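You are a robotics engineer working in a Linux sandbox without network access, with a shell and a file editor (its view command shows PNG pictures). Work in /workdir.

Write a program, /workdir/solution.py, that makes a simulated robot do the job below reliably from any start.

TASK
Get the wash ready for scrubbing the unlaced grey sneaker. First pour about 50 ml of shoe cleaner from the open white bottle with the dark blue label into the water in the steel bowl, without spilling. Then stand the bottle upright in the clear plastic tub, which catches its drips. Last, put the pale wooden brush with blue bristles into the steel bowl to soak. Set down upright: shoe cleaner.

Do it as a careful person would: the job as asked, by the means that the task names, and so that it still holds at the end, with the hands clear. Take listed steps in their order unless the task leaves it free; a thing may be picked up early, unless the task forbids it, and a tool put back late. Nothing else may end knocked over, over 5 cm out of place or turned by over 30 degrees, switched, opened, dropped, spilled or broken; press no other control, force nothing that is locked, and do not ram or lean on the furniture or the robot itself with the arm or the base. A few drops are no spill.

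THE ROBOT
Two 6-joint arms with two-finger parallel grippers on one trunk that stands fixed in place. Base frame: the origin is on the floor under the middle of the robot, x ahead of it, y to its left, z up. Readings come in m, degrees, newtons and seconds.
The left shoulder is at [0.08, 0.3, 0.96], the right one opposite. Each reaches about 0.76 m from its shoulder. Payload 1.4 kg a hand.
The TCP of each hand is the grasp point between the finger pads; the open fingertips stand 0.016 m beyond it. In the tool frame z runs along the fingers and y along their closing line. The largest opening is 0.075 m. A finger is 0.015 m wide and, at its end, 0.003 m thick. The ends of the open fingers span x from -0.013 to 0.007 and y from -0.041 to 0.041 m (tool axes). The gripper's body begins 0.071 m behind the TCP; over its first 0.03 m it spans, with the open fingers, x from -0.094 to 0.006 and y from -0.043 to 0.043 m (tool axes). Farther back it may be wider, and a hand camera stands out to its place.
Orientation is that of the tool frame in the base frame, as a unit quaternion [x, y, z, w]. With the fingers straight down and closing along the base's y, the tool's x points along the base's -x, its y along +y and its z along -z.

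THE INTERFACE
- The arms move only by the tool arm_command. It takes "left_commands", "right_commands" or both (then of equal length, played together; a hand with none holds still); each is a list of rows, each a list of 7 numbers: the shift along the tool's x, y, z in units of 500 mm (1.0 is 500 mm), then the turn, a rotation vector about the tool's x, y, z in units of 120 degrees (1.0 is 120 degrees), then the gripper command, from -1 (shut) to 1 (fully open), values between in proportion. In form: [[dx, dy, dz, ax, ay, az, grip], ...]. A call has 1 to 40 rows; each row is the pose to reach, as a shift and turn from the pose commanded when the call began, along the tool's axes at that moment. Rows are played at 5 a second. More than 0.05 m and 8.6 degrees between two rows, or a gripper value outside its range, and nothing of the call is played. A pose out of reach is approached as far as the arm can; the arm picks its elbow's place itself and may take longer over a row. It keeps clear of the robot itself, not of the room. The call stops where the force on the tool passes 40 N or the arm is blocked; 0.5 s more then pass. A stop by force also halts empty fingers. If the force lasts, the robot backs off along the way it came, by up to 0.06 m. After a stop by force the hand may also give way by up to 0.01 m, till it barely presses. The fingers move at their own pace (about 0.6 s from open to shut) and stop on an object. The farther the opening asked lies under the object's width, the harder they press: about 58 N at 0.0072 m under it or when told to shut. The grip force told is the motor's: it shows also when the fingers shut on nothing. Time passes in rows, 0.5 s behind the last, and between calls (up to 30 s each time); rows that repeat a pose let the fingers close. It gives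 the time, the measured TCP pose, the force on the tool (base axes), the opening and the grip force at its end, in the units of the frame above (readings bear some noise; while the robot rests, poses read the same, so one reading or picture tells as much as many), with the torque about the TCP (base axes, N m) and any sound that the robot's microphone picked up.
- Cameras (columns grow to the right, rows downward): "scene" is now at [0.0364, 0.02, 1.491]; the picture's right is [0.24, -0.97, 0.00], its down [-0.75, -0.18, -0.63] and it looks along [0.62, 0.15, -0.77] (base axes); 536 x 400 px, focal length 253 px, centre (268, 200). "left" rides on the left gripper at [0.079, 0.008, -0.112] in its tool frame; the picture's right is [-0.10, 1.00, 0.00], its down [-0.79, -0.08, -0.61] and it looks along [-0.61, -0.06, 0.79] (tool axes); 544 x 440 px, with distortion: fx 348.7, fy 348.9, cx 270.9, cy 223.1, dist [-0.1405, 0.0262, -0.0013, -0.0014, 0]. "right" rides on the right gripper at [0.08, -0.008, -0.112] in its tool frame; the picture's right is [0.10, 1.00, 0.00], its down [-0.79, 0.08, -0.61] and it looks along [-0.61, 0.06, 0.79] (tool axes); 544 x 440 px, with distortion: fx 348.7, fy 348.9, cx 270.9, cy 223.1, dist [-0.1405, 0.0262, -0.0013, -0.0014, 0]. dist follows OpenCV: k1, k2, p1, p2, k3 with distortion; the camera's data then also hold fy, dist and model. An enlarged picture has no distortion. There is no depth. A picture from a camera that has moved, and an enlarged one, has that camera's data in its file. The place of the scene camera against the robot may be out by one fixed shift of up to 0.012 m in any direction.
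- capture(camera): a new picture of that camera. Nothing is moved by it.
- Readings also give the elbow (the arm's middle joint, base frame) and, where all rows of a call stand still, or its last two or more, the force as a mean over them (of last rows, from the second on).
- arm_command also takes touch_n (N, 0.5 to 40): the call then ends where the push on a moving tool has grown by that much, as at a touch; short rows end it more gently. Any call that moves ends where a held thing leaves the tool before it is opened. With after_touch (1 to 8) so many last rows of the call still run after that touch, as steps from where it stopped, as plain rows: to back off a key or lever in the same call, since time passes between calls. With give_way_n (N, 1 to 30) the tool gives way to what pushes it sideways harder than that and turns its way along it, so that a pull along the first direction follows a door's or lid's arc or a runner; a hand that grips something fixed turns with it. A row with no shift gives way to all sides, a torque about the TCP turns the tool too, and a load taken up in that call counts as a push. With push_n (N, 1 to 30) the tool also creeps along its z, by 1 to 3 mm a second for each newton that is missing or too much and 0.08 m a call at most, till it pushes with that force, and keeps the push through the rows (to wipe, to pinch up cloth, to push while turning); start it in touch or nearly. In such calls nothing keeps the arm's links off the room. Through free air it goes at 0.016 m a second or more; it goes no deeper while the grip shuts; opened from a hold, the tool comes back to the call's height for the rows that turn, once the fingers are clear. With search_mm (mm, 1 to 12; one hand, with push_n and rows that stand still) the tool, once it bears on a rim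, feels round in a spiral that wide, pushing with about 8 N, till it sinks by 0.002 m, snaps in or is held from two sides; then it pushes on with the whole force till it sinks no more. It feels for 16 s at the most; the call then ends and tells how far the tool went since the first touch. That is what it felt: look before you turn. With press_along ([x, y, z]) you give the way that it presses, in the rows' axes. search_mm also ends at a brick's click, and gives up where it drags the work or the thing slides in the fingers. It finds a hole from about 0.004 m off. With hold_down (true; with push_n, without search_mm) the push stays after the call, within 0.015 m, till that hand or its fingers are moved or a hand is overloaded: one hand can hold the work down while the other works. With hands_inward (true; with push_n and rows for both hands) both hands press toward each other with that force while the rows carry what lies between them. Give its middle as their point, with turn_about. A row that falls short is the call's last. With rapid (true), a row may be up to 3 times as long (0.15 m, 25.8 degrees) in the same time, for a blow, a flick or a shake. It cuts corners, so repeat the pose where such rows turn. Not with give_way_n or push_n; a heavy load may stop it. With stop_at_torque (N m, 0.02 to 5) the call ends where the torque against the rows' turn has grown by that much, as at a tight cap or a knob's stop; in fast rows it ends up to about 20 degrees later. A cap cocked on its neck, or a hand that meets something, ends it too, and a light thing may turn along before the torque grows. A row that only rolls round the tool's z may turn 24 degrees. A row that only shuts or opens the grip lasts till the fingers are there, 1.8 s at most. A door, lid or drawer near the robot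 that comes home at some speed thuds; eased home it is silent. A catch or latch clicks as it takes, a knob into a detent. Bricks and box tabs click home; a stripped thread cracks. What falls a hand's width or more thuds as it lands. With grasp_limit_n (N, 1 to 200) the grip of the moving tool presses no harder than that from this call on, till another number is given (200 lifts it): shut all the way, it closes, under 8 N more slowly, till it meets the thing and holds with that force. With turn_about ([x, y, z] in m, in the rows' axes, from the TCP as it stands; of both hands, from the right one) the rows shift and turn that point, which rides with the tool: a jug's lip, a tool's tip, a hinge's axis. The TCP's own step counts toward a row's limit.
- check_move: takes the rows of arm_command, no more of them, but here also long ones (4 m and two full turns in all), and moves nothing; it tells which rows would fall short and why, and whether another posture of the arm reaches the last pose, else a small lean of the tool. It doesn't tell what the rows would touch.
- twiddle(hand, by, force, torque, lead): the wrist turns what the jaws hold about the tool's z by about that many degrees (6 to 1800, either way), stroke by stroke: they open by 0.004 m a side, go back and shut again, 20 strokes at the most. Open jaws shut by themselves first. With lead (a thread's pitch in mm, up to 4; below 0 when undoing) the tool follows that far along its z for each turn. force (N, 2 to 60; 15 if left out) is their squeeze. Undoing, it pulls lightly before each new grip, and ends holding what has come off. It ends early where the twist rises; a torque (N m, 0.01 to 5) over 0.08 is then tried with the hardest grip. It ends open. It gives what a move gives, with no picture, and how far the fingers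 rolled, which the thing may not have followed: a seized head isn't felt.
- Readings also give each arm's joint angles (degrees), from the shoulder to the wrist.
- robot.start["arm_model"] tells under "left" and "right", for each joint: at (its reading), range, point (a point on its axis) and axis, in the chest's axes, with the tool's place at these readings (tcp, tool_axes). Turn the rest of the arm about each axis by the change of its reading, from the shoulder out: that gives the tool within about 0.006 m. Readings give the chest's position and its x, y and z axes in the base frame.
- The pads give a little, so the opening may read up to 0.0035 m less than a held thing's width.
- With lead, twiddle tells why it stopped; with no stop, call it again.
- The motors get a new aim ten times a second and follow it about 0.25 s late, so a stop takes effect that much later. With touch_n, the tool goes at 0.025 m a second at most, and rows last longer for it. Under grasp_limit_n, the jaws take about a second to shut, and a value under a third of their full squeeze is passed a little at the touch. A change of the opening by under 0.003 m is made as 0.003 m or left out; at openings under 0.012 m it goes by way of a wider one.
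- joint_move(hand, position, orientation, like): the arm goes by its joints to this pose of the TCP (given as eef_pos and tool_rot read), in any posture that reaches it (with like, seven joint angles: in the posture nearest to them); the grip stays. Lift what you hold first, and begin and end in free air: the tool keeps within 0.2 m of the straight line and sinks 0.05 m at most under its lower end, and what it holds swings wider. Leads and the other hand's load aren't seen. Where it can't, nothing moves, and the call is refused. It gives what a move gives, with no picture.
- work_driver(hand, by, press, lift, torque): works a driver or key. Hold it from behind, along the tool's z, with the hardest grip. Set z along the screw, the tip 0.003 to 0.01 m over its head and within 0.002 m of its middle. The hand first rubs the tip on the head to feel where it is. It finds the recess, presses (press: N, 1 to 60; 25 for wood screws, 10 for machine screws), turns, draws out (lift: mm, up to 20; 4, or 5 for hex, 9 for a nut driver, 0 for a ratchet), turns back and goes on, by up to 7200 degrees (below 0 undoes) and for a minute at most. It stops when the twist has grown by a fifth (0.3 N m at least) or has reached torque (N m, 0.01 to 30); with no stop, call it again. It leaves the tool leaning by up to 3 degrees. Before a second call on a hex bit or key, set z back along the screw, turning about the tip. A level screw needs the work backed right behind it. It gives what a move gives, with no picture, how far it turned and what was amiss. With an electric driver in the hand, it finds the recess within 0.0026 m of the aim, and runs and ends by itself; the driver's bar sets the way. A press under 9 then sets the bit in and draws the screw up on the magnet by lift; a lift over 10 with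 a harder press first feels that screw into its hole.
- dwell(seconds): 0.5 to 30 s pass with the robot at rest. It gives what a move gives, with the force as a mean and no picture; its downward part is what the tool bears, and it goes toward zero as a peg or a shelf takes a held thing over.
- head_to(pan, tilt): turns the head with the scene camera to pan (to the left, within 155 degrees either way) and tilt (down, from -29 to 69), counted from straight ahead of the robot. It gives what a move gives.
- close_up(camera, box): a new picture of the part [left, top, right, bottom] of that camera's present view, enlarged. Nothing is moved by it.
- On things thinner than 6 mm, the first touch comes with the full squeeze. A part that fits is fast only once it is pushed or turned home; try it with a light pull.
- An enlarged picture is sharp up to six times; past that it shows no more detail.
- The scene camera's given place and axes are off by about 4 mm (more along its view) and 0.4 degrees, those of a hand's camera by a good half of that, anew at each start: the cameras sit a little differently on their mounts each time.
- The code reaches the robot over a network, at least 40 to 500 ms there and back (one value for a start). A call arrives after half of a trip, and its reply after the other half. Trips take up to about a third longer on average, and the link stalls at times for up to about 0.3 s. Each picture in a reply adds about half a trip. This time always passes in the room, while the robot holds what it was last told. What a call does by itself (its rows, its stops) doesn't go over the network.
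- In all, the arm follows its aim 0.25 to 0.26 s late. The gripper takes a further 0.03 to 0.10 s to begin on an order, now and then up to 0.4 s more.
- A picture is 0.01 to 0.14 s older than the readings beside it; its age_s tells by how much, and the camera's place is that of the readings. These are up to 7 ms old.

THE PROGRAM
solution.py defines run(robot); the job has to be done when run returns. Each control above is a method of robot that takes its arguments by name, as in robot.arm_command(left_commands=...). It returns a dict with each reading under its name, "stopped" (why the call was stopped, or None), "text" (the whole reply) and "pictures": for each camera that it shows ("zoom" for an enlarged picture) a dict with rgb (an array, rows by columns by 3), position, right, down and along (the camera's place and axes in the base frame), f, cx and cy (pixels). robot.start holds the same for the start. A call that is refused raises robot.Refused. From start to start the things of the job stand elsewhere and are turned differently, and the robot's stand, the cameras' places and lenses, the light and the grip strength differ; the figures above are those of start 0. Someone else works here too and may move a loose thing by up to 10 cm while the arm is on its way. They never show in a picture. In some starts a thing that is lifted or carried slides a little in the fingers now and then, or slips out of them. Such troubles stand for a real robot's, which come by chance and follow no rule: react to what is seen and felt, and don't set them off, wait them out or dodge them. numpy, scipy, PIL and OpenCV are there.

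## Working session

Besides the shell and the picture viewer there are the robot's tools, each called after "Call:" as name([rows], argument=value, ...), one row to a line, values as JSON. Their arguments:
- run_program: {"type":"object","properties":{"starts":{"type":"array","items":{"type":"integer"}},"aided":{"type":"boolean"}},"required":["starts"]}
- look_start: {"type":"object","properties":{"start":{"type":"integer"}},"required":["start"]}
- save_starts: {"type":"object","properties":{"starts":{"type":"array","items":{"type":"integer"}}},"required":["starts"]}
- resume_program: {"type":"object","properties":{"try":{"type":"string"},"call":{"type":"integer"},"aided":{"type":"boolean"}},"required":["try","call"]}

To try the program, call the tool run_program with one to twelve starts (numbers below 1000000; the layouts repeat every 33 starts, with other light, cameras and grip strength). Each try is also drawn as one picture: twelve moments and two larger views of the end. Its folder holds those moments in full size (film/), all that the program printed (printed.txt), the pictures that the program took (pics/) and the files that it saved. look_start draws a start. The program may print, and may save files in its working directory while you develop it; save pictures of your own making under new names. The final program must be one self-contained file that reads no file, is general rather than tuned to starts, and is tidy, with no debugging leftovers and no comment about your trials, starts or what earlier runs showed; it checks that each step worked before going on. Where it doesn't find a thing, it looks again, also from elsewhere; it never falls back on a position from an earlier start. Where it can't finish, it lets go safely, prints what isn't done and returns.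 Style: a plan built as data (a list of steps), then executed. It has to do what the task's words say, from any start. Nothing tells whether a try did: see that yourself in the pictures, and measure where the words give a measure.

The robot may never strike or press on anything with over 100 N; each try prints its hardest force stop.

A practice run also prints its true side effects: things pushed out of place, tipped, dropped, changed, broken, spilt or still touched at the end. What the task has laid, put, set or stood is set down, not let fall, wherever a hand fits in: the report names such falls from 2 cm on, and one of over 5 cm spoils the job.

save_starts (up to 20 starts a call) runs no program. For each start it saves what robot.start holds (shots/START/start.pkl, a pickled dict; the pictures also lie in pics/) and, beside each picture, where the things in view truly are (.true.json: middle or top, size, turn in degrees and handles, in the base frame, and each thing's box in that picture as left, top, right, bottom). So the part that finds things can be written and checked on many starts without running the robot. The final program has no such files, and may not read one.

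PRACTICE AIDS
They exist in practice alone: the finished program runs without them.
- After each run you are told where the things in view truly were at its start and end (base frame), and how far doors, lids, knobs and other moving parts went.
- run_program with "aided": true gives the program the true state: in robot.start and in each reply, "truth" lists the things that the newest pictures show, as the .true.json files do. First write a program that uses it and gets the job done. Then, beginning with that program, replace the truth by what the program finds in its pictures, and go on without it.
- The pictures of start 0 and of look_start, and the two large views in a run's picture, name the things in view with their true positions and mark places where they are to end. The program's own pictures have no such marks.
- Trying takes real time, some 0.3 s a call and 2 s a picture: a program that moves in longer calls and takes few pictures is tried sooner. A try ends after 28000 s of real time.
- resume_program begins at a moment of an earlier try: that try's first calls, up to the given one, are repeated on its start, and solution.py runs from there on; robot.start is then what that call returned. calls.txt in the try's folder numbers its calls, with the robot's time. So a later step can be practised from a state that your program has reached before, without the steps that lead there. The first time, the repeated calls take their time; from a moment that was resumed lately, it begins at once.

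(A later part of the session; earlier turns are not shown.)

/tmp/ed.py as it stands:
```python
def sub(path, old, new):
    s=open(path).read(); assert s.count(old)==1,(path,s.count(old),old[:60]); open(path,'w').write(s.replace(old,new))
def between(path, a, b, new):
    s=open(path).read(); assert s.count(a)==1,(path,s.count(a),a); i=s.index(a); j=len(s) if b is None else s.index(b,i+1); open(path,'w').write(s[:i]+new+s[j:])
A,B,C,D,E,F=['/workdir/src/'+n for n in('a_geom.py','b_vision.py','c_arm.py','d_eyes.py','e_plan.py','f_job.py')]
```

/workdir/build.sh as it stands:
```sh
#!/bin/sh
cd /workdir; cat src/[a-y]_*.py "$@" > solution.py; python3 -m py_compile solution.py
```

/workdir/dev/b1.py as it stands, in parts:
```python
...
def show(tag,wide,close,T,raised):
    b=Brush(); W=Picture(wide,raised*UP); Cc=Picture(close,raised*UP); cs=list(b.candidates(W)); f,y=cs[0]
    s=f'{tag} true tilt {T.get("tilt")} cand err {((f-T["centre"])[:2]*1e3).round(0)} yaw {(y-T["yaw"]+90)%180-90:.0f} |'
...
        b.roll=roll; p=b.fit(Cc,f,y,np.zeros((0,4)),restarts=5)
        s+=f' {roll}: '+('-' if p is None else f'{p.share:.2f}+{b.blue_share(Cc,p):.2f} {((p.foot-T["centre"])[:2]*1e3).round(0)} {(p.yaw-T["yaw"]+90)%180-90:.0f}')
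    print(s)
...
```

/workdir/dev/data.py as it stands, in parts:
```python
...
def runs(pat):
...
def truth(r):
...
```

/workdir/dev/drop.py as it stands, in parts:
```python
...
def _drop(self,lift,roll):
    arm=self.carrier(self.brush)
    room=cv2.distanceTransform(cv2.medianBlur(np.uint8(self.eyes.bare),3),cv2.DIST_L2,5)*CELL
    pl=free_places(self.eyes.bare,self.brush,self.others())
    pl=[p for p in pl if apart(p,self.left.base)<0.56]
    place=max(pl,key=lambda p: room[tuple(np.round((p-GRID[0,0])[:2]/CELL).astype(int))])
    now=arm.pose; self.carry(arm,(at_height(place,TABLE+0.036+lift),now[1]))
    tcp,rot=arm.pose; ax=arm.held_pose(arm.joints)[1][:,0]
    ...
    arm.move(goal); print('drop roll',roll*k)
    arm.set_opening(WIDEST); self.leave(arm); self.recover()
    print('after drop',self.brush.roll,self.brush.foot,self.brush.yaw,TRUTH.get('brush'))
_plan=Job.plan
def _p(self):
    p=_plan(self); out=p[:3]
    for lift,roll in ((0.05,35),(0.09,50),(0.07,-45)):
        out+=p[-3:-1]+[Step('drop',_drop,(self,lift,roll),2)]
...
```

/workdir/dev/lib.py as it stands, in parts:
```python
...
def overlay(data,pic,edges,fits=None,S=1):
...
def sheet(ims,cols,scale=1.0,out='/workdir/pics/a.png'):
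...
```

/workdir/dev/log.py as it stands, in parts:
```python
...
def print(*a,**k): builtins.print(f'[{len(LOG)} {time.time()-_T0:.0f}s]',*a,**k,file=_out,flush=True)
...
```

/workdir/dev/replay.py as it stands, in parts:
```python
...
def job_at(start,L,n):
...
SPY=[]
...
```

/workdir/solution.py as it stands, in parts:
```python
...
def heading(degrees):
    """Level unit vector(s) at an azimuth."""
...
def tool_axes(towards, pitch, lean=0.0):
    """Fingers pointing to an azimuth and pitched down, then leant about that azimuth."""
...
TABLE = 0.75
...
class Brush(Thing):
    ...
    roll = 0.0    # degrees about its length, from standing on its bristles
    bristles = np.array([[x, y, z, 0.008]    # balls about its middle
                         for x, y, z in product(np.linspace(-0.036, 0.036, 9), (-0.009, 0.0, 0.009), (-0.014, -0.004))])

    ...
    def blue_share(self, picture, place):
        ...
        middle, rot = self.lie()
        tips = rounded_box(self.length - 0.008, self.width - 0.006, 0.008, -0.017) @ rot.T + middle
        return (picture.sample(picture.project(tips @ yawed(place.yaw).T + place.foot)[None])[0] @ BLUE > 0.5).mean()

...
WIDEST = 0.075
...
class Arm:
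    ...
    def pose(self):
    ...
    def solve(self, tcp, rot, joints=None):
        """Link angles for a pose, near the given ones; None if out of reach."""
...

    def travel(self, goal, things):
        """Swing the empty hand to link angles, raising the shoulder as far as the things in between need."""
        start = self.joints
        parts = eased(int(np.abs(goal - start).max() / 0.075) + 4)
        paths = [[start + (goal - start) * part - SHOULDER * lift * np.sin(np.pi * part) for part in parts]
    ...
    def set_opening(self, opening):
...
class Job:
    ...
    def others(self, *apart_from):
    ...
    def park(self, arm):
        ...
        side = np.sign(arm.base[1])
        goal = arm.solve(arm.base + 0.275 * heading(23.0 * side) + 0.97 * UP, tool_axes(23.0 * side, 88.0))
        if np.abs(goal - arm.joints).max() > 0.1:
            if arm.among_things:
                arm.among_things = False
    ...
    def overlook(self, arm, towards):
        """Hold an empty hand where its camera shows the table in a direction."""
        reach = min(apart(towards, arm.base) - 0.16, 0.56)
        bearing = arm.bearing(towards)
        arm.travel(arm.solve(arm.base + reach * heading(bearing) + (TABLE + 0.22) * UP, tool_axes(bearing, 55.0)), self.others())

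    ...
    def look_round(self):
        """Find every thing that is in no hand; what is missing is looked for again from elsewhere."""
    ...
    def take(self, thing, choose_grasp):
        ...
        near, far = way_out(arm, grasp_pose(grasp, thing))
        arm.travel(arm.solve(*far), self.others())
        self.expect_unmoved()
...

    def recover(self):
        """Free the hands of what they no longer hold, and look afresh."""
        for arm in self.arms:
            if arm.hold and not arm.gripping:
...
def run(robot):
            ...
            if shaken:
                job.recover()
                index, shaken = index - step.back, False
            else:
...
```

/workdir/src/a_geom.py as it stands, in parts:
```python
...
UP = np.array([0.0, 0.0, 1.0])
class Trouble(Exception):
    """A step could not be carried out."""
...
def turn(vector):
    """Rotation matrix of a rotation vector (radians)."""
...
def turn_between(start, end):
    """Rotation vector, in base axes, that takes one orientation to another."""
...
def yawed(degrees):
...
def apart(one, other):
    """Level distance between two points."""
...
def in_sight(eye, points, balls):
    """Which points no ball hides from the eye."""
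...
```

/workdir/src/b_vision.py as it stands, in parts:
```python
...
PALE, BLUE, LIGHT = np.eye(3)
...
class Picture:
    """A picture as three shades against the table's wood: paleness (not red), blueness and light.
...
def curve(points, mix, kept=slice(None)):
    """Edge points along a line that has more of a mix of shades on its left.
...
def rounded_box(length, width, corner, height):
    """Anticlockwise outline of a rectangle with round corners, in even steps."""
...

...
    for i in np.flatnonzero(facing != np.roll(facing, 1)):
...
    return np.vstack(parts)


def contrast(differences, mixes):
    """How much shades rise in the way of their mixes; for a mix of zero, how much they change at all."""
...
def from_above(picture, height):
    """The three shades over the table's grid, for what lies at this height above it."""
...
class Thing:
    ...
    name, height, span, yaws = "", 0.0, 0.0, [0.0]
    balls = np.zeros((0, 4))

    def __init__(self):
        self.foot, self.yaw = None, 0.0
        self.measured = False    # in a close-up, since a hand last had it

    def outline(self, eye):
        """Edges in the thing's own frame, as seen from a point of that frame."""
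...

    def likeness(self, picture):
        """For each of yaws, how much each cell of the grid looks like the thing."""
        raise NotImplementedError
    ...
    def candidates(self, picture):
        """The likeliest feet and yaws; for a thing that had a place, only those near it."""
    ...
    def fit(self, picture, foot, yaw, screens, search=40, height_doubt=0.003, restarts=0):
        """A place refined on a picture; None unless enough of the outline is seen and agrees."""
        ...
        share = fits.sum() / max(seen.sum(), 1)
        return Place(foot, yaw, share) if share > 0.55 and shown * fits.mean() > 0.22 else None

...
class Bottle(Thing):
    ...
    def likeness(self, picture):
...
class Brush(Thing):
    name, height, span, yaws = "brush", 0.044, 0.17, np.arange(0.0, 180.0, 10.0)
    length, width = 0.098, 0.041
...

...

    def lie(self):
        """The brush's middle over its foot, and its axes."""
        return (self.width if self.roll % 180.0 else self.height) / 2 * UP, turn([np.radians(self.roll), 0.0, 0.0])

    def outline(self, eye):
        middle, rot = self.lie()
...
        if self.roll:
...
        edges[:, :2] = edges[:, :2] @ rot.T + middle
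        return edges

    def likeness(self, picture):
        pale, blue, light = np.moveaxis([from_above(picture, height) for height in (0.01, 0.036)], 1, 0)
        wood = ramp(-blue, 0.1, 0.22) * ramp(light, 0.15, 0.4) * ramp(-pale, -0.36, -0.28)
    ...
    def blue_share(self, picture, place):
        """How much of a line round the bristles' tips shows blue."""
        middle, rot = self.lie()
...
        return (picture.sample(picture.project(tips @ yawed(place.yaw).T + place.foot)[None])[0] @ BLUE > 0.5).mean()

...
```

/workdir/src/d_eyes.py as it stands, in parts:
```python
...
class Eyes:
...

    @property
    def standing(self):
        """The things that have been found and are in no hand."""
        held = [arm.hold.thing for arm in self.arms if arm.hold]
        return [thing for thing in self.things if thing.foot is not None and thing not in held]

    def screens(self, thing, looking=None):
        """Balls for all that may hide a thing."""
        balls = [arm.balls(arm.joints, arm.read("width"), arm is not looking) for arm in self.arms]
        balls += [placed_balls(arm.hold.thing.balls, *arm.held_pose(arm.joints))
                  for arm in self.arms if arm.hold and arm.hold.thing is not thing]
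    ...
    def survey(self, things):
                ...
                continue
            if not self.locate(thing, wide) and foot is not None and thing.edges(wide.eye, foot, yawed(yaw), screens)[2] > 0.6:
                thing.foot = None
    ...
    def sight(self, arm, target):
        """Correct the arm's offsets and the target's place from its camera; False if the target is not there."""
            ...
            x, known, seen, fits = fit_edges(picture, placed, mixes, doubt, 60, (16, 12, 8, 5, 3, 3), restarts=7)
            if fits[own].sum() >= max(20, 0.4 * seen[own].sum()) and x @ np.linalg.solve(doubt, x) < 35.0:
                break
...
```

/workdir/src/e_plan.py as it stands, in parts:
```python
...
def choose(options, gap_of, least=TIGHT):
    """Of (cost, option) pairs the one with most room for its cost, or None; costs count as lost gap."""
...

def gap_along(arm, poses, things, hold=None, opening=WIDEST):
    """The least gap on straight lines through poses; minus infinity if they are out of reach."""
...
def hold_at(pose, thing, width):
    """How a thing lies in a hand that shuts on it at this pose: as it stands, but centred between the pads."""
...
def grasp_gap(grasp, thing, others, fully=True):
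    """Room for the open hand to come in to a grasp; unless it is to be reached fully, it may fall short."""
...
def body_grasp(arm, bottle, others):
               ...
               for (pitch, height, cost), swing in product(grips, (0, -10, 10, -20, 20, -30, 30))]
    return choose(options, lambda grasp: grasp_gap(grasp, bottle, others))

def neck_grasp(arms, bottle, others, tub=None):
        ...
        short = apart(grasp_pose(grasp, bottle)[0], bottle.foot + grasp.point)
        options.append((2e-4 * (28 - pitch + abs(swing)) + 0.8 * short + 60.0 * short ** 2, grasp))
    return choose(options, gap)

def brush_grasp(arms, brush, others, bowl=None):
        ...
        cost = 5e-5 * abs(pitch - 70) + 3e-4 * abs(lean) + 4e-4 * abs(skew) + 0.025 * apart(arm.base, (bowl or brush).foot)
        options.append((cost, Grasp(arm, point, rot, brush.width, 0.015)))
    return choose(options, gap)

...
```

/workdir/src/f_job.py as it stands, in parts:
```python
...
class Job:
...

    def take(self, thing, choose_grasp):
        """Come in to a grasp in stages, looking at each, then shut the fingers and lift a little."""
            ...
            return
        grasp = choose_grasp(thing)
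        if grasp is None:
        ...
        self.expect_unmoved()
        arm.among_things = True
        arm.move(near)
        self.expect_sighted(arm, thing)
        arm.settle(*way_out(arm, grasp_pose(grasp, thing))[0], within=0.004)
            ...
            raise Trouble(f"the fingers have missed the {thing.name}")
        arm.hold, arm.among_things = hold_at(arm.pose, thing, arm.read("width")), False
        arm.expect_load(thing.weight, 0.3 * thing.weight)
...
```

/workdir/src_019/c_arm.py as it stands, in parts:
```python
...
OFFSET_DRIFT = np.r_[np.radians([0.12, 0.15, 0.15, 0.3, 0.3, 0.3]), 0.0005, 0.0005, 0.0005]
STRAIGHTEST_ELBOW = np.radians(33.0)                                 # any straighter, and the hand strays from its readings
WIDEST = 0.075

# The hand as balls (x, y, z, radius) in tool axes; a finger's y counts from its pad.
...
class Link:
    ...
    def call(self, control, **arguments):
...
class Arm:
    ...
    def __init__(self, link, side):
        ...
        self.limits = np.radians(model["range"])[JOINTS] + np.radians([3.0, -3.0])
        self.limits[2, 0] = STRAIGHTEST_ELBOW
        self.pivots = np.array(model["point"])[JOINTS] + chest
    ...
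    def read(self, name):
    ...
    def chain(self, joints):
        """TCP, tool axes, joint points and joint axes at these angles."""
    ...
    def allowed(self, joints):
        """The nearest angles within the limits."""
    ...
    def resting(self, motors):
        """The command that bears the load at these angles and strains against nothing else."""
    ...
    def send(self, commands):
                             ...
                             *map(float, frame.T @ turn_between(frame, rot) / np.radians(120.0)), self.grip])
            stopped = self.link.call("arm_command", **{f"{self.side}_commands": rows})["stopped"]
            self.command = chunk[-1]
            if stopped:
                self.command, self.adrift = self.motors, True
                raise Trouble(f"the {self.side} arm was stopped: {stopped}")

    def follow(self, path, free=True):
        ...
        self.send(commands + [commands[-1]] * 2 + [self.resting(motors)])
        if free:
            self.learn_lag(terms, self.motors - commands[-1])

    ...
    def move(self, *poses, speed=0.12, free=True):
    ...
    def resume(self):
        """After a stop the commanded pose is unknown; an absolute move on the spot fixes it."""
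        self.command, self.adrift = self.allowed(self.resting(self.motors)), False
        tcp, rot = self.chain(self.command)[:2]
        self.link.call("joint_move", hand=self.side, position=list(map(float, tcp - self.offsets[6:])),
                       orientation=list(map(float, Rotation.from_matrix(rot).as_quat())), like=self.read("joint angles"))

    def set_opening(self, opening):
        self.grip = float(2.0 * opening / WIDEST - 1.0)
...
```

```bash
cd /workdir; cat > /tmp/e4.py <<'EOF'
exec(open('/tmp/ed.py').read())
between(B,'''    bristles = np.array([[x, y, z, 0.008]''','    def likeness(self, picture):\n        pale, blue, light = np.moveaxis([from_above(picture, height) for height in (0.01','''
    # about its middle: the upper and lower rims of its two parts, and balls that fill them
    block = rounded_box(length, width, 0.0075, 0.0212), rounded_box(length, width, 0.0075, 0.0055)
    tuft = rounded_box(0.086, 0.034, 0.008, 0.005), rounded_box(0.092, 0.04, 0.008, -0.02)
    block_balls, tuft_balls = (np.array(list(product(np.linspace(-0.038, 0.038, 9), (-0.011, 0.0, 0.011), heights, [0.0085])))
                               for heights in ([0.013], [-0.013, -0.003]))

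    def lie(self):
        """The brush's middle over its foot, and its axes."""
        return (self.width if self.roll % 180.0 else self.height) / 2 * UP, turn([np.radians(self.roll), 0.0, 0.0])

    def outline(self, eye):
        middle, rot = self.lie()
        eye = (eye - middle) @ rot
        edges = silhouette(eye, *self.block, 0.5 * (LIGHT - BLUE))
        if self.roll:
            tuft = silhouette(eye, *self.tuft, 0.5 * BLUE)
            edges = np.vstack([edges[in_sight(eye, edges[:, 0], self.tuft_balls)],
                               tuft[in_sight(eye, tuft[:, 0], self.block_balls) & (tuft[:, 0, 2] < 0.0)]])
        edges[:, :2] = edges[:, :2] @ rot.T + middle
        return edges

''')
sub(B,'''def contrast(differences''','''def silhouette(eye, upper, lower, mix):
    """Edge points round the body between two level rims, which has more of a mix than what is behind it."""
    facing = (np.cross(np.gradient(upper, axis=0), upper - lower) * (eye - upper)).sum(1) > 0.0
    parts = [curve(upper, mix, ~facing) if eye[2] > upper[0, 2] else curve(upper, -mix, facing),
             curve(lower, mix, facing) if eye[2] > lower[0, 2] else curve(lower, -mix, ~facing)]
    for i in np.flatnonzero(facing != np.roll(facing, 1)):
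        parts.append(curve(np.linspace(upper[i], lower[i], 7), mix if facing[i] else -mix, slice(1, -1)))
    return np.vstack(parts)


def contrast(differences''')
sub(B,'''        tips = rounded_box(self.length - 0.008, self.width - 0.006, 0.008, -0.017) @ rot.T + middle
''','''        tips = self.tuft[1] * [0.97, 0.87, 0.85] @ rot.T + middle
''')
EOF
python /tmp/e4.py; cd dev; cat > b4.py <<'EOF'
from replay import *
import sys
ims=[]
for pat,w,c in(('020_start0',38,39),('020_start0',64,65),('020_start16',47,51),('019_start6',135,136),('020_start0',162+1,164)):
    _,s,L=next(runs(pat)); raised=L[c-1][5]['raised']; T=truth(L[w-1][3])['brush']
    W=Picture(L[w-1][3]['pictures']['zoom'],raised*UP); d=L[c-1][3]['pictures']['zoom']; Cc=Picture(d,raised*UP)
    b=Brush(); cs=list(b.candidates(W)); k=int(np.argmin([apart(f,T['centre']) for f,y in cs])); f,y=cs[k]; st=f'{pat} tilt {T["tilt"]} cand#{k} err {((f-T["centre"])[:2]*1e3).round()} {(y-T["yaw"]+90)%180-90:.0f}'; best=None
    for roll in(0,85,-85,180):
        b.roll=roll; SPY.clear(); p=b.fit(Cc,f,y,np.zeros((0,4)),restarts=5); r=SPY[-1][3]; sh=r.fits.sum()/r.seen.sum()
        st+=f' | {roll}: {sh:.2f}'+(f' blue {b.blue_share(Cc,p):.2f} {((p.foot-T["centre"])[:2]*1e3).round()} {(p.yaw-T["yaw"]+90)%180-90:.0f}' if p else '')
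        if abs(roll)==T['tilt'] and(best is None or sh>best[0]): best=(sh,overlay(d,Cc,SPY[-1][2],r.fits))
    print(st); ims.append(best[1][40:360,100:436])
sheet(ims,3,1.1)
EOF
python b4.py
```

```text
020_start0 tilt 85 cand#0 err [ 6. 13.] 6 | 0: 0.47 | 85: 0.57 blue 1.00 [ 5. 11.] 1 | -85: 0.15 | 180: 0.28
020_start0 tilt 180 cand#0 err [ 4. 12.] 0 | 0: 0.50 | 85: 0.24 | -85: 0.24 | 180: 0.45
020_start16 tilt 180 cand#0 err [ 8. -8.] -3 | 0: 0.50 | 85: 0.29 | -85: 0.28 | 180: 0.57 blue 0.90 [ 6. -5.] -0
019_start6 tilt 85 cand#0 err [2. 7.] -3 | 0: 0.41 | 85: 0.35 | -85: 0.62 blue 0.53 [1. 7.] 0 | 180: 0.33
020_start0 tilt 85 cand#0 err [ 7. 16.] 0 | 0: 0.38 | 85: 0.53 | -85: 0.32 | 180: 0.35
```

View /workdir/pics/a.png

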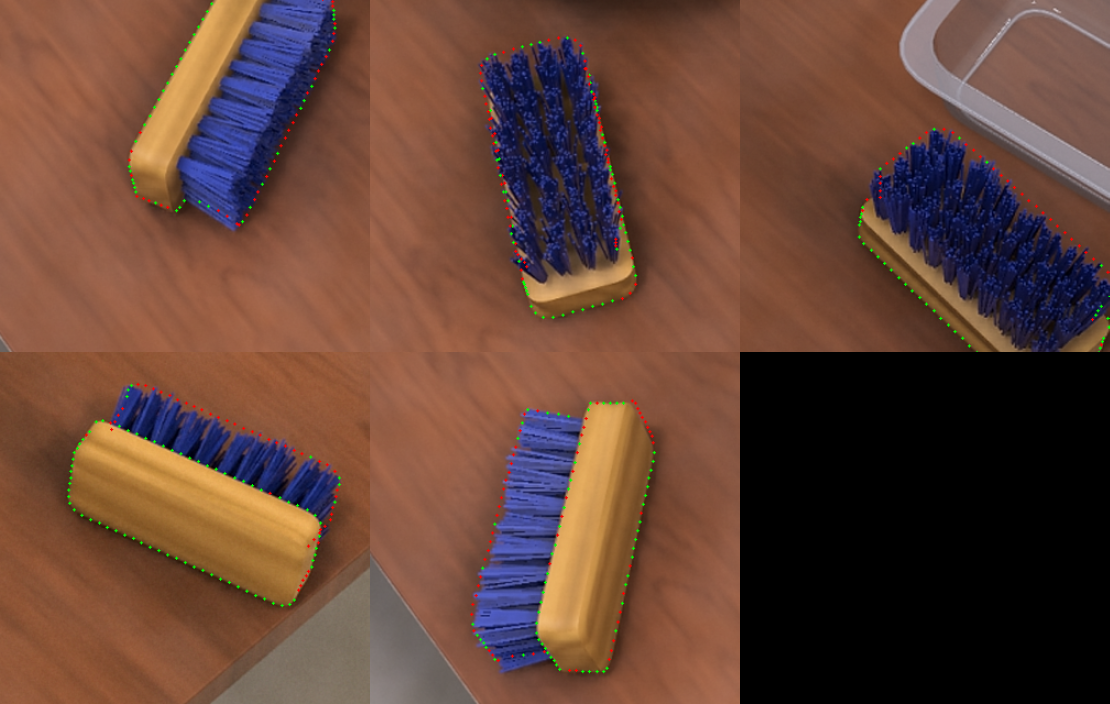

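```bash
cd /workdir/dev; cat >> lib.py <<'EOF'
def shrink(d,k):
    im=cv2.resize(np.array(d['rgb']),None,fx=k,fy=k,interpolation=cv2.INTER_AREA); kx,ky=im.shape[1]/np.shape(d['rgb'])[1],im.shape[0]/np.shape(d['rgb'])[0]
    return dict(d,rgb=im,f=d['f']*kx,fy=d['f']*ky,cx=(d['cx']+.5)*kx-.5,cy=(d['cy']+.5)*ky-.5)
EOF
sed -i "s/d=L\[c-1\]\[3\]\['pictures'\]\['zoom'\]/d=shrink(L[c-1][3]['pictures']['zoom'],0.5)/" b4.py; python b4.py; sed -i 's/Cc=Picture(close,/Cc=Picture(shrink(close,0.5),/' b1.py; python b1.py | cut -c1-170
cat > b5.py <<'EOF'
from replay import *
ims=[]
for pat,n,roll in(('020_start0',54,85),('020_start0',56,85),('020_start0',154,180),('020_start0',156,180),('020_start16',139,180),('020_start16',149,180),('020_start0',168,None),('020_start0',173,None)):
    _,s,L=next(runs(pat)); job,e=job_at(s,L,n); arm=job.left; T=truth(e[3])['brush']
    for r in([roll] if roll else[85,-85]):
        job,e=job_at(s,L,n); job.brush.roll=r; SPY.clear(); ok=job.eyes.sight(job.left,job.brush)
        pic,e0,e1,(x,known,seen,fits),doubt=SPY[-1]; k=len(job.brush.edges(pic.eye,job.brush.foot,yawed(job.brush.yaw),job.eyes.screens(job.brush,job.left))[0])
        print(pat,n,r,ok,fits[-k:].sum(),seen[-k:].sum(),(job.brush.foot-T['centre'])*1e3)
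        if ok or roll: ims.append(overlay(e[3]['pictures']['left'],pic,e1,fits)[:300,100:450])
sheet(ims,4,0.9)
EOF
python b5.py
```

```text
020_start0 tilt 85 cand#0 err [ 6. 13.] 6 | 0: 0.51 | 85: 0.82 blue 1.00 [ 5. 11.] 0 | -85: 0.21 | 180: 0.30
020_start0 tilt 180 cand#0 err [ 4. 12.] 0 | 0: 0.33 | 85: 0.28 | -85: 0.35 | 180: 0.57 blue 0.84 [ 7. 12.] -0
020_start16 tilt 180 cand#0 err [ 8. -8.] -3 | 0: 0.52 | 85: 0.36 | -85: 0.37 | 180: 0.61 blue 0.90 [ 6. -5.] -0
019_start6 tilt 85 cand#0 err [2. 7.] -3 | 0: 0.47 | 85: 0.46 | -85: 0.69 blue 0.53 [1. 7.] 0 | 180: 0.49
020_start0 tilt 85 cand#0 err [ 7. 16.] 0 | 0: 0.46 | 85: 0.77 blue 1.00 [ 6. 12.] -0 | -85: 0.38 | 180: 0.41
013*0 true tilt 0 cand err [ 5. 15.] yaw 6 | 0: 0.96+0.47 [ 5. 12.] 0 85: - -85: - 180: -
013*1 true tilt 0 cand err [-5. -2.] yaw 2 | 0: 0.97+0.50 [-12.  -0.] -0 85: - -85: - 180: -
013*4 true tilt 0 cand err [  3. -12.] yaw 7 | 0: 0.97+0.40 [ -3. -10.] 0 85: - -85: - 180: -
013*5 true tilt 0 cand err [7. 2.] yaw 8 | 0: 0.91+0.14 [9. 1.] 0 85: - -85: - 180: -
013*6 true tilt 0 cand err [3. 7.] yaw 3 | 0: 0.95+0.46 [-1.  8.] 0 85: - -85: - 180: -
013*7 true tilt 0 cand err [12.  3.] yaw 4 | 0: 0.91+0.39 [7. 3.] -0 85: 0.56+0.49 [8. 4.] 0 -85: - 180: -
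013*8 true tilt 0 cand err [7. 8.] yaw 4 | 0: 0.91+0.37 [3. 7.] -0 85: 0.66+0.47 [5. 8.] -0 -85: - 180: -
013*9 true tilt 0 cand err [9. 7.] yaw 0 | 0: 0.99+0.50 [6. 9.] 0 85: - -85: - 180: -
013*12 true tilt 0 cand err [-7. -1.] yaw -1 | 0: 0.97+0.49 [-12.  -0.] -0 85: - -85: - 180: -
013*14 true tilt 0 cand err [-7. -3.] yaw 4 | 0: 0.94+0.14 [-5. -4.] 0 85: - -85: - 180: -
013*20 true tilt 0 cand err [10. -6.] yaw -2 | 0: 0.91+0.20 [12. -4.] -0 85: - -85: - 180: -
013*31 true tilt 0 cand err [12.  0.] yaw 5 | 0: 0.95+0.51 [7. 3.] -0 85: - -85: - 180: -
015*1 true tilt 0 cand err [-5. -2.] yaw 2 | 0: 1.00+0.49 [-13.  -0.] -0 85: - -85: - 180: -
015*4 true tilt 0 cand err [  3. -12.] yaw 7 | 0: 0.96+0.41 [ -3. -10.] 0 85: - -85: - 180: -
015*20 true tilt 0 cand err [10. -6.] yaw -2 | 0: 0.95+0.20 [12. -4.] -0 85: - -85: - 180: -
019*1 true tilt 0 cand err [-5. -2.] yaw 2 | 0: 0.95+0.49 [-13.  -0.] -0 85: - -85: - 180: -
019*4 true tilt 0 cand err [  3. -12.] yaw 7 | 0: 0.95+0.40 [ -3. -10.] 0 85: - -85: - 180: -
019*6 true tilt 0 cand err [3. 7.] yaw 3 | 0: 0.96+0.46 [-1.  7.] 0 85: - -85: - 180: -
lying true tilt 85 cand err [2. 7.] yaw -3 | 0: - 85: - -85: 0.69+0.53 [1. 7.] 0 180: -
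019*9 true tilt 0 cand err [6. 7.] yaw 0 | 0: 0.97+0.49 [6. 9.] 0 85: - -85: - 180: -
019*12 true tilt 0 cand err [-7. -1.] yaw -1 | 0: 0.99+0.49 [-12.  -0.] -0 85: - -85: - 180: -
019*26 true tilt 0 cand err [-5. 15.] yaw 2 | 0: 0.95+0.51 [-11.  11.] 0 85: - -85: - 180: -
019*27 true tilt 0 cand err [-1. -8.] yaw -3 | 0: 0.95+0.51 [-7. -7.] -0 85: - -85: - 180: -
019*31 true tilt 0 cand err [12.  0.] yaw 5 | 0: 0.95+0.51 [7. 3.] -0 85: - -85: - 180: -
010 1 true tilt 0 cand err [-5. -2.] yaw 2 | 0: 0.95+0.47 [-11.  -0.] -0 85: - -85: - 180: -
010 3 true tilt 0 cand err [5. 4.] yaw -5 | 0: 0.95+0.37 [3. 5.] 0 85: - -85: - 180: -
010 7 true tilt 0 cand err [15.  3.] yaw 4 | 0: 0.95+0.39 [9. 3.] -0 85: 0.59+0.49 [11.  4.] 0 -85: - 180: -
010 9 true tilt 0 cand err [18. 10.] yaw 0 | 0: 0.95+0.50 [9. 9.] 0 85: - -85: - 180: -
010 12 true tilt 0 cand err [-7. -1.] yaw -1 | 0: 0.99+0.49 [-12.  -0.] -0 85: - -85: - 180: -
010 13 true tilt 0 cand err [15.  9.] yaw -2 | 0: 0.94+0.46 [8. 9.] -0 85: - -85: - 180: -
010 16 true tilt 0 cand err [10. -6.] yaw 1 | 0: 0.91+0.10 [ 6. -5.] -0 85: - -85: - 180: -
010 18 true tilt 0 cand err [0. 5.] yaw 0 | 0: 0.93+0.49 [-6.  3.] 0 85: 0.55+0.43 [-1.  2.] 1 -85: - 180: -
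010 22 true tilt 0 cand err [17.  7.] yaw 7 | 0: 0.94+0.41 [13.  3.] 0 85: - -85: - 180: -
010 26 true tilt 0 cand err [ 4. 15.] yaw 2 | 0: 0.76+0.51 [-5. 11.] 0 85: - -85: - 180: -
010 27 true tilt 0 cand err [  2. -11.] yaw -3 | 0: 0.96+0.51 [-5. -7.] -0 85: - -85: - 180: -
010 31 true tilt 0 cand err [15.  0.] yaw 5 | 0: 0.95+0.50 [8. 3.] -0 85: - -85: - 180: -
020_start0 54 85 True 53 122 [  4.569  10.743 -19.406]
020_start0 56 85 False 30 77 [  4.81   10.828 -19.682]
020_start0 154 180 True 52 97 [ 11.315  12.938 -22.393]
020_start0 156 180 True 23 53 [ 10.574  12.805 -22.203]
020_start16 139 180 True 49 113 [ -3.268  -3.608 -21.987]
020_start16 149 180 True 53 113 [ -2.562  -3.17  -22.09 ]
020_start0 168 85 True 51 91 [  6.506  12.412 -19.501]
020_start0 168 -85 False 30 112 [  5.82   12.739 -20.   ]
020_start0 173 85 True 51 122 [  6.912  12.741 -19.567]
020_start0 173 -85 False 28 93 [  6.177  13.446 -19.764]
```

View /workdir/pics/a.png

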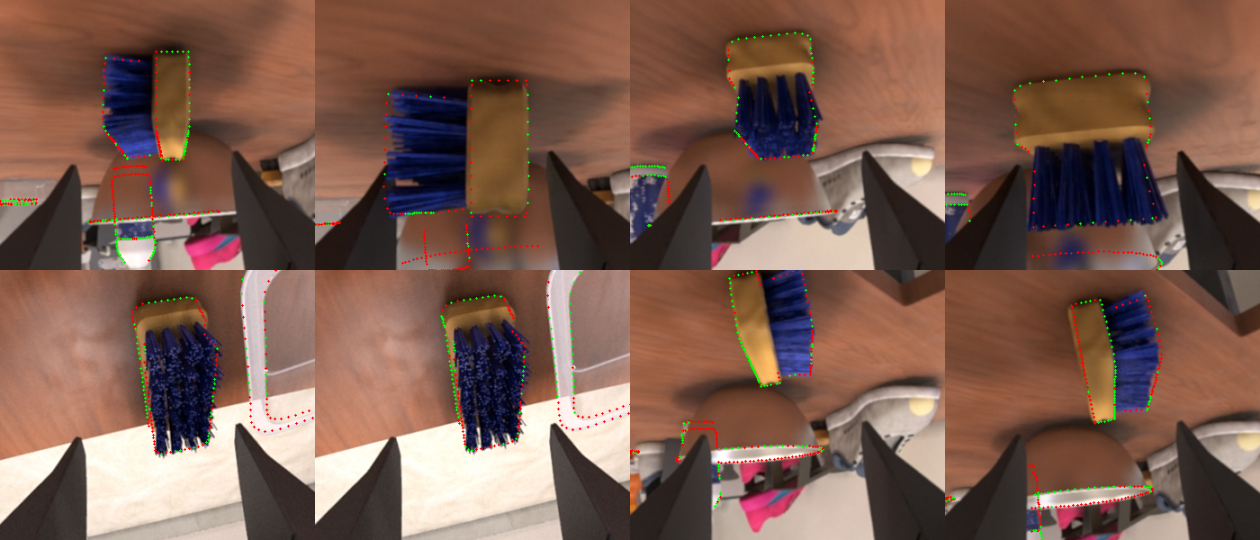

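```bash
cd /workdir; cat > /tmp/e5.py <<'EOF'
exec(open('/tmp/ed.py').read())
sub(B,'rounded_box(0.092, 0.04, 0.008, -0.02)','rounded_box(0.09, 0.038, 0.008, -0.0195)')
sub(B,'self.tuft[1] * [0.97, 0.87, 0.85] @ rot.T','self.tuft[1] * [1.0, 0.92, 0.87] @ rot.T')
sub(B,'"brush", 0.044, 0.17,','"brush", 0.044, 0.34,')
sub(B,'''    balls = np.zeros((0, 4))

''','''    balls = np.zeros((0, 4))
    crisp = 1.0    # the share of its outline that is not ragged

''')
sub(B,'''        self.measured = False    # in a close-up, since a hand last had it
''','''        self.measured = False    # in a close-up, since a hand last had it
        self.failed_grasps = []
''')
sub(B,'if share > 0.55 and shown','if share > 0.55 * self.crisp and shown')
sub(B,'''    def lie(self):''','''    @property
    def crisp(self):
        return 0.8 if self.roll else 1.0

    def lie(self):''')
sub(D,'max(20, 0.4 * seen[own].sum())','max(20, 0.4 * target.crisp * seen[own].sum())')
sub(D,'''        balls = [arm.balls(arm.joints, arm.read("width"), arm is not looking) for arm in self.arms]
''','''        margin = [0.0, 0.0, 0.0, 0.0 if looking else 0.003]
        balls = [arm.balls(arm.joints, arm.read("width"), arm is not looking) + margin for arm in self.arms]
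''')
sub(D,'screens)[2] > 0.6:','screens)[2] > 0.7:')

sub(C,'''STRAIGHTEST_ELBOW = np.radians(33.0)                                 # any straighter, and the hand strays from its readings
''','''STRAIGHTEST_ELBOW = np.radians(33.0)                                 # any straighter, and the hand strays from its readings
TIGHTEST_ELBOW = np.radians(140.0)                                   # any tighter, and the wrist nears the trunk
''')
sub(C,'self.limits[2, 0] = STRAIGHTEST_ELBOW','self.limits[2] = STRAIGHTEST_ELBOW, TIGHTEST_ELBOW')
sub(C,'''            stopped = self.link.call("arm_command", **{f"{self.side}_commands": rows})["stopped"]
            self.command = chunk[-1]
            if stopped:
                self.command, self.adrift = self.motors, True
                raise Trouble(f"the {self.side} arm was stopped: {stopped}")
''','''            self.adrift = True
            stopped = self.link.call("arm_command", **{f"{self.side}_commands": rows})["stopped"]
            if stopped:
                raise Trouble(f"the {self.side} arm was stopped: {stopped}")
            self.command, self.adrift = chunk[-1], False
''')
sub(C,'''        if free:
            self.learn_lag''','''        if np.linalg.norm(self.chain(self.motors)[0] - self.chain(motors)[0]) > 0.035:
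            self.adrift = True
            raise Trouble(f"the {self.side} arm does not follow")
        if free:
            self.learn_lag''')
sub(C,'"""After a stop the commanded pose is unknown; an absolute move on the spot fixes it."""\n        self.command, self.adrift = self.allowed(self.resting(self.motors)), False',
 '"""After a stop the commanded pose is unknown; an absolute move on the spot fixes it."""\n        self.command = self.allowed(self.resting(self.motors))')
sub(C,'''like=self.read("joint angles"))
''','''like=self.read("joint angles"))
        self.adrift = False
''')

sub(E,'''def gap_along(''','''def choose_grasp(options, gap_of, thing):
    """As choose, but shunning the ways in which the hand has failed to come in to the thing."""
    def failures(grasp):
        return sum(failed.arm is grasp.arm and np.linalg.norm(turn_between(failed.rot, grasp.rot)) < 0.25
                   for failed in thing.failed_grasps)

    return choose([(cost + 0.004 * failures(grasp) ** 2, grasp) for cost, grasp in options], gap_of)


def gap_along(''')
sub(E,'return choose(options, lambda grasp: grasp_gap(grasp, bottle, others))','return choose_grasp(options, lambda grasp: grasp_gap(grasp, bottle, others), bottle)')
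sub(E,'''60.0 * short ** 2, grasp))
    return choose(options, gap)''','''60.0 * short ** 2, grasp))
    return choose_grasp(options, gap, bottle)''')
sub(E,'''brush.width, 0.015)))
    return choose(options, gap)''','''brush.width, 0.015)))
    return choose_grasp(options, gap, brush)''')
sub(F,'def take(self, thing, choose_grasp):','def take(self, thing, find_grasp):')
sub(F,'grasp = choose_grasp(thing)','grasp = find_grasp(thing)')
sub(F,'''        arm.among_things = True
        arm.move(near)
''','''        thing.failed_grasps.append(grasp)
        arm.among_things = True
        arm.move(near)
''')
sub(F,'''        arm.hold, arm.among_things = hold_at(''','''        thing.failed_grasps.clear()
        arm.hold, arm.among_things = hold_at(''')
EOF
python /tmp/e5.py; cd dev; python b4.py; python b5.py; python p1.py | cut -c1-200
```

```text
020_start0 tilt 85 cand#0 err [ 6. 13.] 6 | 0: 0.51 | 85: 0.69 blue 1.00 [ 5. 11.] 0 | -85: 0.41 | 180: 0.28
020_start0 tilt 180 cand#0 err [ 4. 12.] 0 | 0: 0.33 | 85: 0.33 | -85: 0.35 | 180: 0.58 blue 0.83 [ 6. 12.] -0
020_start16 tilt 180 cand#0 err [ 8. -8.] -3 | 0: 0.52 | 85: 0.32 | -85: 0.42 | 180: 0.62 blue 0.90 [ 6. -5.] -0
019_start6 tilt 85 cand#0 err [2. 7.] -3 | 0: 0.47 | 85: 0.48 blue 0.00 [-21.  18.] 0 | -85: 0.75 blue 0.50 [1. 7.] 0 | 180: 0.57 blue 0.43 [ 1. 10.] -0
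020_start0 tilt 85 cand#0 err [ 7. 16.] 0 | 0: 0.46 | 85: 0.74 blue 1.00 [ 6. 12.] 0 | -85: 0.39 | 180: 0.40
020_start0 54 85 True 49 122 [  4.292  10.712 -19.127]
020_start0 56 85 True 30 77 [  4.214  10.04  -19.351]
020_start0 154 180 True 47 96 [ 10.962  12.955 -22.052]
020_start0 156 180 True 29 53 [ 10.363  12.777 -22.099]
020_start16 139 180 True 54 113 [ -3.876  -8.052 -21.306]
020_start16 149 180 True 65 113 [ -2.018  -3.005 -21.914]
020_start0 168 85 True 50 93 [  6.226  12.381 -19.8  ]
020_start0 168 -85 False 31 113 [  5.82   12.739 -20.   ]
020_start0 173 85 True 49 122 [  7.134  12.719 -19.601]
020_start0 173 -85 False 13 93 [  6.177  13.446 -19.764]
 0 R0.748 body - neck l p20 l0 gap 36 short -4 | pour sw-0 z0.935 gap 13 tub True | brush l p60 l0 gap 20 soak p60 z0.812 gap 27 2.0s
 1 R0.842 body - neck l p11 l0 gap 8 short 6 | pour sw0 z0.935 gap 13 tub True | brush l p76 l10 gap 12 soak p76 z0.812 gap 23 7.4s
 2 R0.715 body r p22 l0 gap 29 | pour sw-0 z0.935 gap 13 tub True | brush l p80 l0 gap 19 soak p80 z0.812 gap 26 1.3s
 3 R0.698 body r p22 l0 gap 50 | pour sw0 z0.935 gap 13 tub True | brush l p60 l0 gap 20 soak p60 z0.812 gap 27 1.4s
 4 R0.786 body - neck l p13 l0 gap 15 short 0 | pour sw0 z0.935 gap 13 tub True | brush l p60 l0 gap 20 soak p60 z0.812 gap 27 2.6s
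 5 R0.732 body r p22 l0 gap 47 | pour sw0 z0.935 gap 13 tub True | brush l p60 l0 gap 20 soak p60 z0.812 gap 27 1.4s
 6 R0.749 body r p12 l0 gap 35 | pour sw0 z0.947 gap 11 tub True | brush l p49 l10 gap 14 soak p58 z0.817 gap 19 9.7s
 7 R0.756 body - neck r p7 l0 gap 45 short -4 | pour sw0 z0.935 gap 13 tub True | brush l p80 l0 gap 19 soak p70 z0.817 gap 29 2.7s
 8 R0.734 body r p17 l0 gap 28 | pour sw0 z0.947 gap 16 tub True | brush l p90 l0 gap 17 soak p90 z0.812 gap 25 2.1s
 9 R0.754 body - neck l p28 l0 gap 52 short -4 | pour sw0 z0.935 gap 13 tub True | brush l p60 l0 gap 20 soak p60 z0.812 gap 27 2.0s
10 R0.688 body r p22 l0 gap 24 | pour sw0 z0.935 gap 13 tub True | brush l p60 l0 gap 20 soak p60 z0.812 gap 27 1.4s
11 R0.707 body r p22 l0 gap 32 | pour sw0 z0.935 gap 13 tub True | brush l p70 l0 gap 19 soak p70 z0.812 gap 27 1.3s
12 R0.769 body - neck r p-5 l0 gap 21 short -2 | pour sw0 z0.935 gap 13 tub True | brush r p60 l0 gap 20 soak p50 z0.817 gap 23 2.7s
13 R0.828 body - neck l p28 l0 gap 54 short -4 | pour sw0 z0.935 gap 13 tub True | brush l p60 l0 gap 20 soak p60 z0.812 gap 27 1.8s
14 R0.811 body - neck l p20 l0 gap 30 short -4 | pour sw0 z0.935 gap 13 tub True | brush l p60 l0 gap 20 soak p60 z0.812 gap 27 1.9s
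15 R0.772 body - neck l p28 l0 gap 59 short -4 | pour sw0 z0.935 gap 13 tub True | brush l p60 l0 gap 20 soak p60 z0.812 gap 27 2.1s
16 R0.711 body r p22 l0 gap 27 | pour sw0 z0.935 gap 13 tub True | brush l p60 l0 gap 20 soak p60 z0.812 gap 27 1.3s
17 R0.748 body r p12 l0 gap 37 | pour sw0 z0.947 gap 11 tub True | brush l p60 l0 gap 20 soak p60 z0.812 gap 27 2.0s
18 R0.712 body r p22 l0 gap 18 | pour sw0 z0.935 gap 13 tub True | brush l p59 l10 gap 13 soak p59 z0.812 gap 18 3.8s
19 R0.702 body r p22 l0 gap 28 | pour sw0 z0.935 gap 13 tub True | brush l p60 l0 gap 20 soak p60 z0.812 gap 27 1.5s
20 R0.679 body r p22 l0 gap 18 | pour sw0 z0.935 gap 13 tub True | brush l p40 l0 gap 22 soak p50 z0.817 gap 25 1.2s
21 R0.688 body r p22 l0 gap 24 | pour sw0 z0.935 gap 13 tub True | brush l p60 l0 gap 20 soak p60 z0.812 gap 27 1.2s
22 R0.666 body r p22 l0 gap 26 | pour sw0 z0.935 gap 13 tub True | brush l p60 l0 gap 20 soak p60 z0.812 gap 27 1.2s
23 R0.709 body r p22 l0 gap 24 | pour sw0 z0.935 gap 13 tub True | brush l p60 l0 gap 20 soak p60 z0.812 gap 27 1.8s
24 R0.779 body - neck l p28 l0 gap 53 short -4 | pour sw0 z0.935 gap 13 tub True | brush l p60 l0 gap 20 soak p60 z0.812 gap 27 2.1s
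25 R0.763 body - neck l p13 l0 gap 24 short -4 | pour sw0 z0.935 gap 13 tub True | brush l p80 l0 gap 19 soak p80 z0.812 gap 26 2.5s
26 R0.770 body - neck l p13 l0 gap 25 short -4 | pour sw0 z0.935 gap 13 tub True | brush l p54 l-20 gap 7 soak p63 z0.817 gap 15 12.8s
27 R0.746 body r p12 l0 gap 11 | pour sw0 z0.947 gap 11 tub True | brush l p62 l20 gap 6 soak p62 z0.812 gap 13 5.7s
28 R0.777 body - neck l p20 l0 gap 33 short -4 | pour sw0 z0.935 gap 13 tub True | brush l p60 l0 gap 20 soak p60 z0.812 gap 27 2.0s
29 R0.763 body - neck l p28 l0 gap 64 short -4 | pour sw0 z0.935 gap 13 tub True | brush l p60 l0 gap 20 soak p60 z0.812 gap 27 1.9s
30 R0.749 body r p12 l0 gap 30 | pour sw0 z0.947 gap 11 tub True | brush r p60 l0 gap 20 soak p50 z0.817 gap 23 2.1s
31 R0.782 body - neck l p9 l0 gap 11 short 7 | pour sw-0 z0.935 gap 13 tub True | brush r p59 l-10 gap 13 soak p40 z0.821 gap 14 9.4s
32 R0.683 body r p22 l0 gap 41 | pour sw0 z0.935 gap 13 tub True | brush l p60 l0 gap 20 soak p60 z0.812 gap 27 1.1s
```

```bash
cd /workdir; cat > /tmp/e6.py <<'EOF'
exec(open('/tmp/ed.py').read())
sub(C,'''    def travel(self, goal, things):
        """Swing the empty hand to link angles, raising the shoulder as far as the things in between need."""
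        start = self.joints
''','''    def travel(self, pose, things):
        """Swing the empty hand to a pose, raising the shoulder as far as the things in between need."""
        start, goal = self.joints, self.solve(*pose)
        if goal is None:
            raise Trouble(f"the {self.side} arm cannot reach there")
''')
sub(F,'''        goal = arm.solve(arm.base + 0.275 * heading(23.0 * side) + 0.97 * UP, tool_axes(23.0 * side, 88.0))
        if np.abs(goal - arm.joints).max() > 0.1:
''','''        goal = arm.base + 0.275 * heading(23.0 * side) + 0.97 * UP, tool_axes(23.0 * side, 88.0)
        if np.linalg.norm(goal[0] - arm.pose[0]) > 0.04:
''')
sub(F,'''        reach = min(apart(towards, arm.base) - 0.16, 0.56)
''','''        reach = np.clip(apart(towards, arm.base) - 0.16, 0.3, 0.56)
''')
sub(F,'arm.travel(arm.solve(arm.base + reach * heading(bearing) + (TABLE + 0.22) * UP, tool_axes(bearing, 55.0)), self.others())','arm.travel((arm.base + reach * heading(bearing) + (TABLE + 0.22) * UP, tool_axes(bearing, 55.0)), self.others())')
sub(F,'arm.travel(arm.solve(*far), self.others())','arm.travel(far, self.others())')
sub(F,'''    def recover(self):
        """Free the hands of what they no longer hold, and look afresh."""
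''','''    def steady(self):
        """Take command of stopped arms again, and open the hands that hold nothing."""
''')
sub(F,'''                arm.set_opening(WIDEST)
        self.look_round()

    def let_go(self):
        """Stand whatever is still held on a free place, and take the hands away."""
''','''                arm.set_opening(WIDEST)

    def let_go(self):
        """Stand whatever is still held on a free place, and take the hands away."""
        self.steady()
''')
sub(F,'''                job.recover()
''','''                job.steady()
                job.look_round()
''')
EOF
python /tmp/e6.py; sed -i 's/self.recover()/self.steady(); self.look_round()/' dev/drop.py; ./build.sh dev/log.py; python -m pyflakes solution.py 2>/dev/null | head
```

```text
(no output)
```

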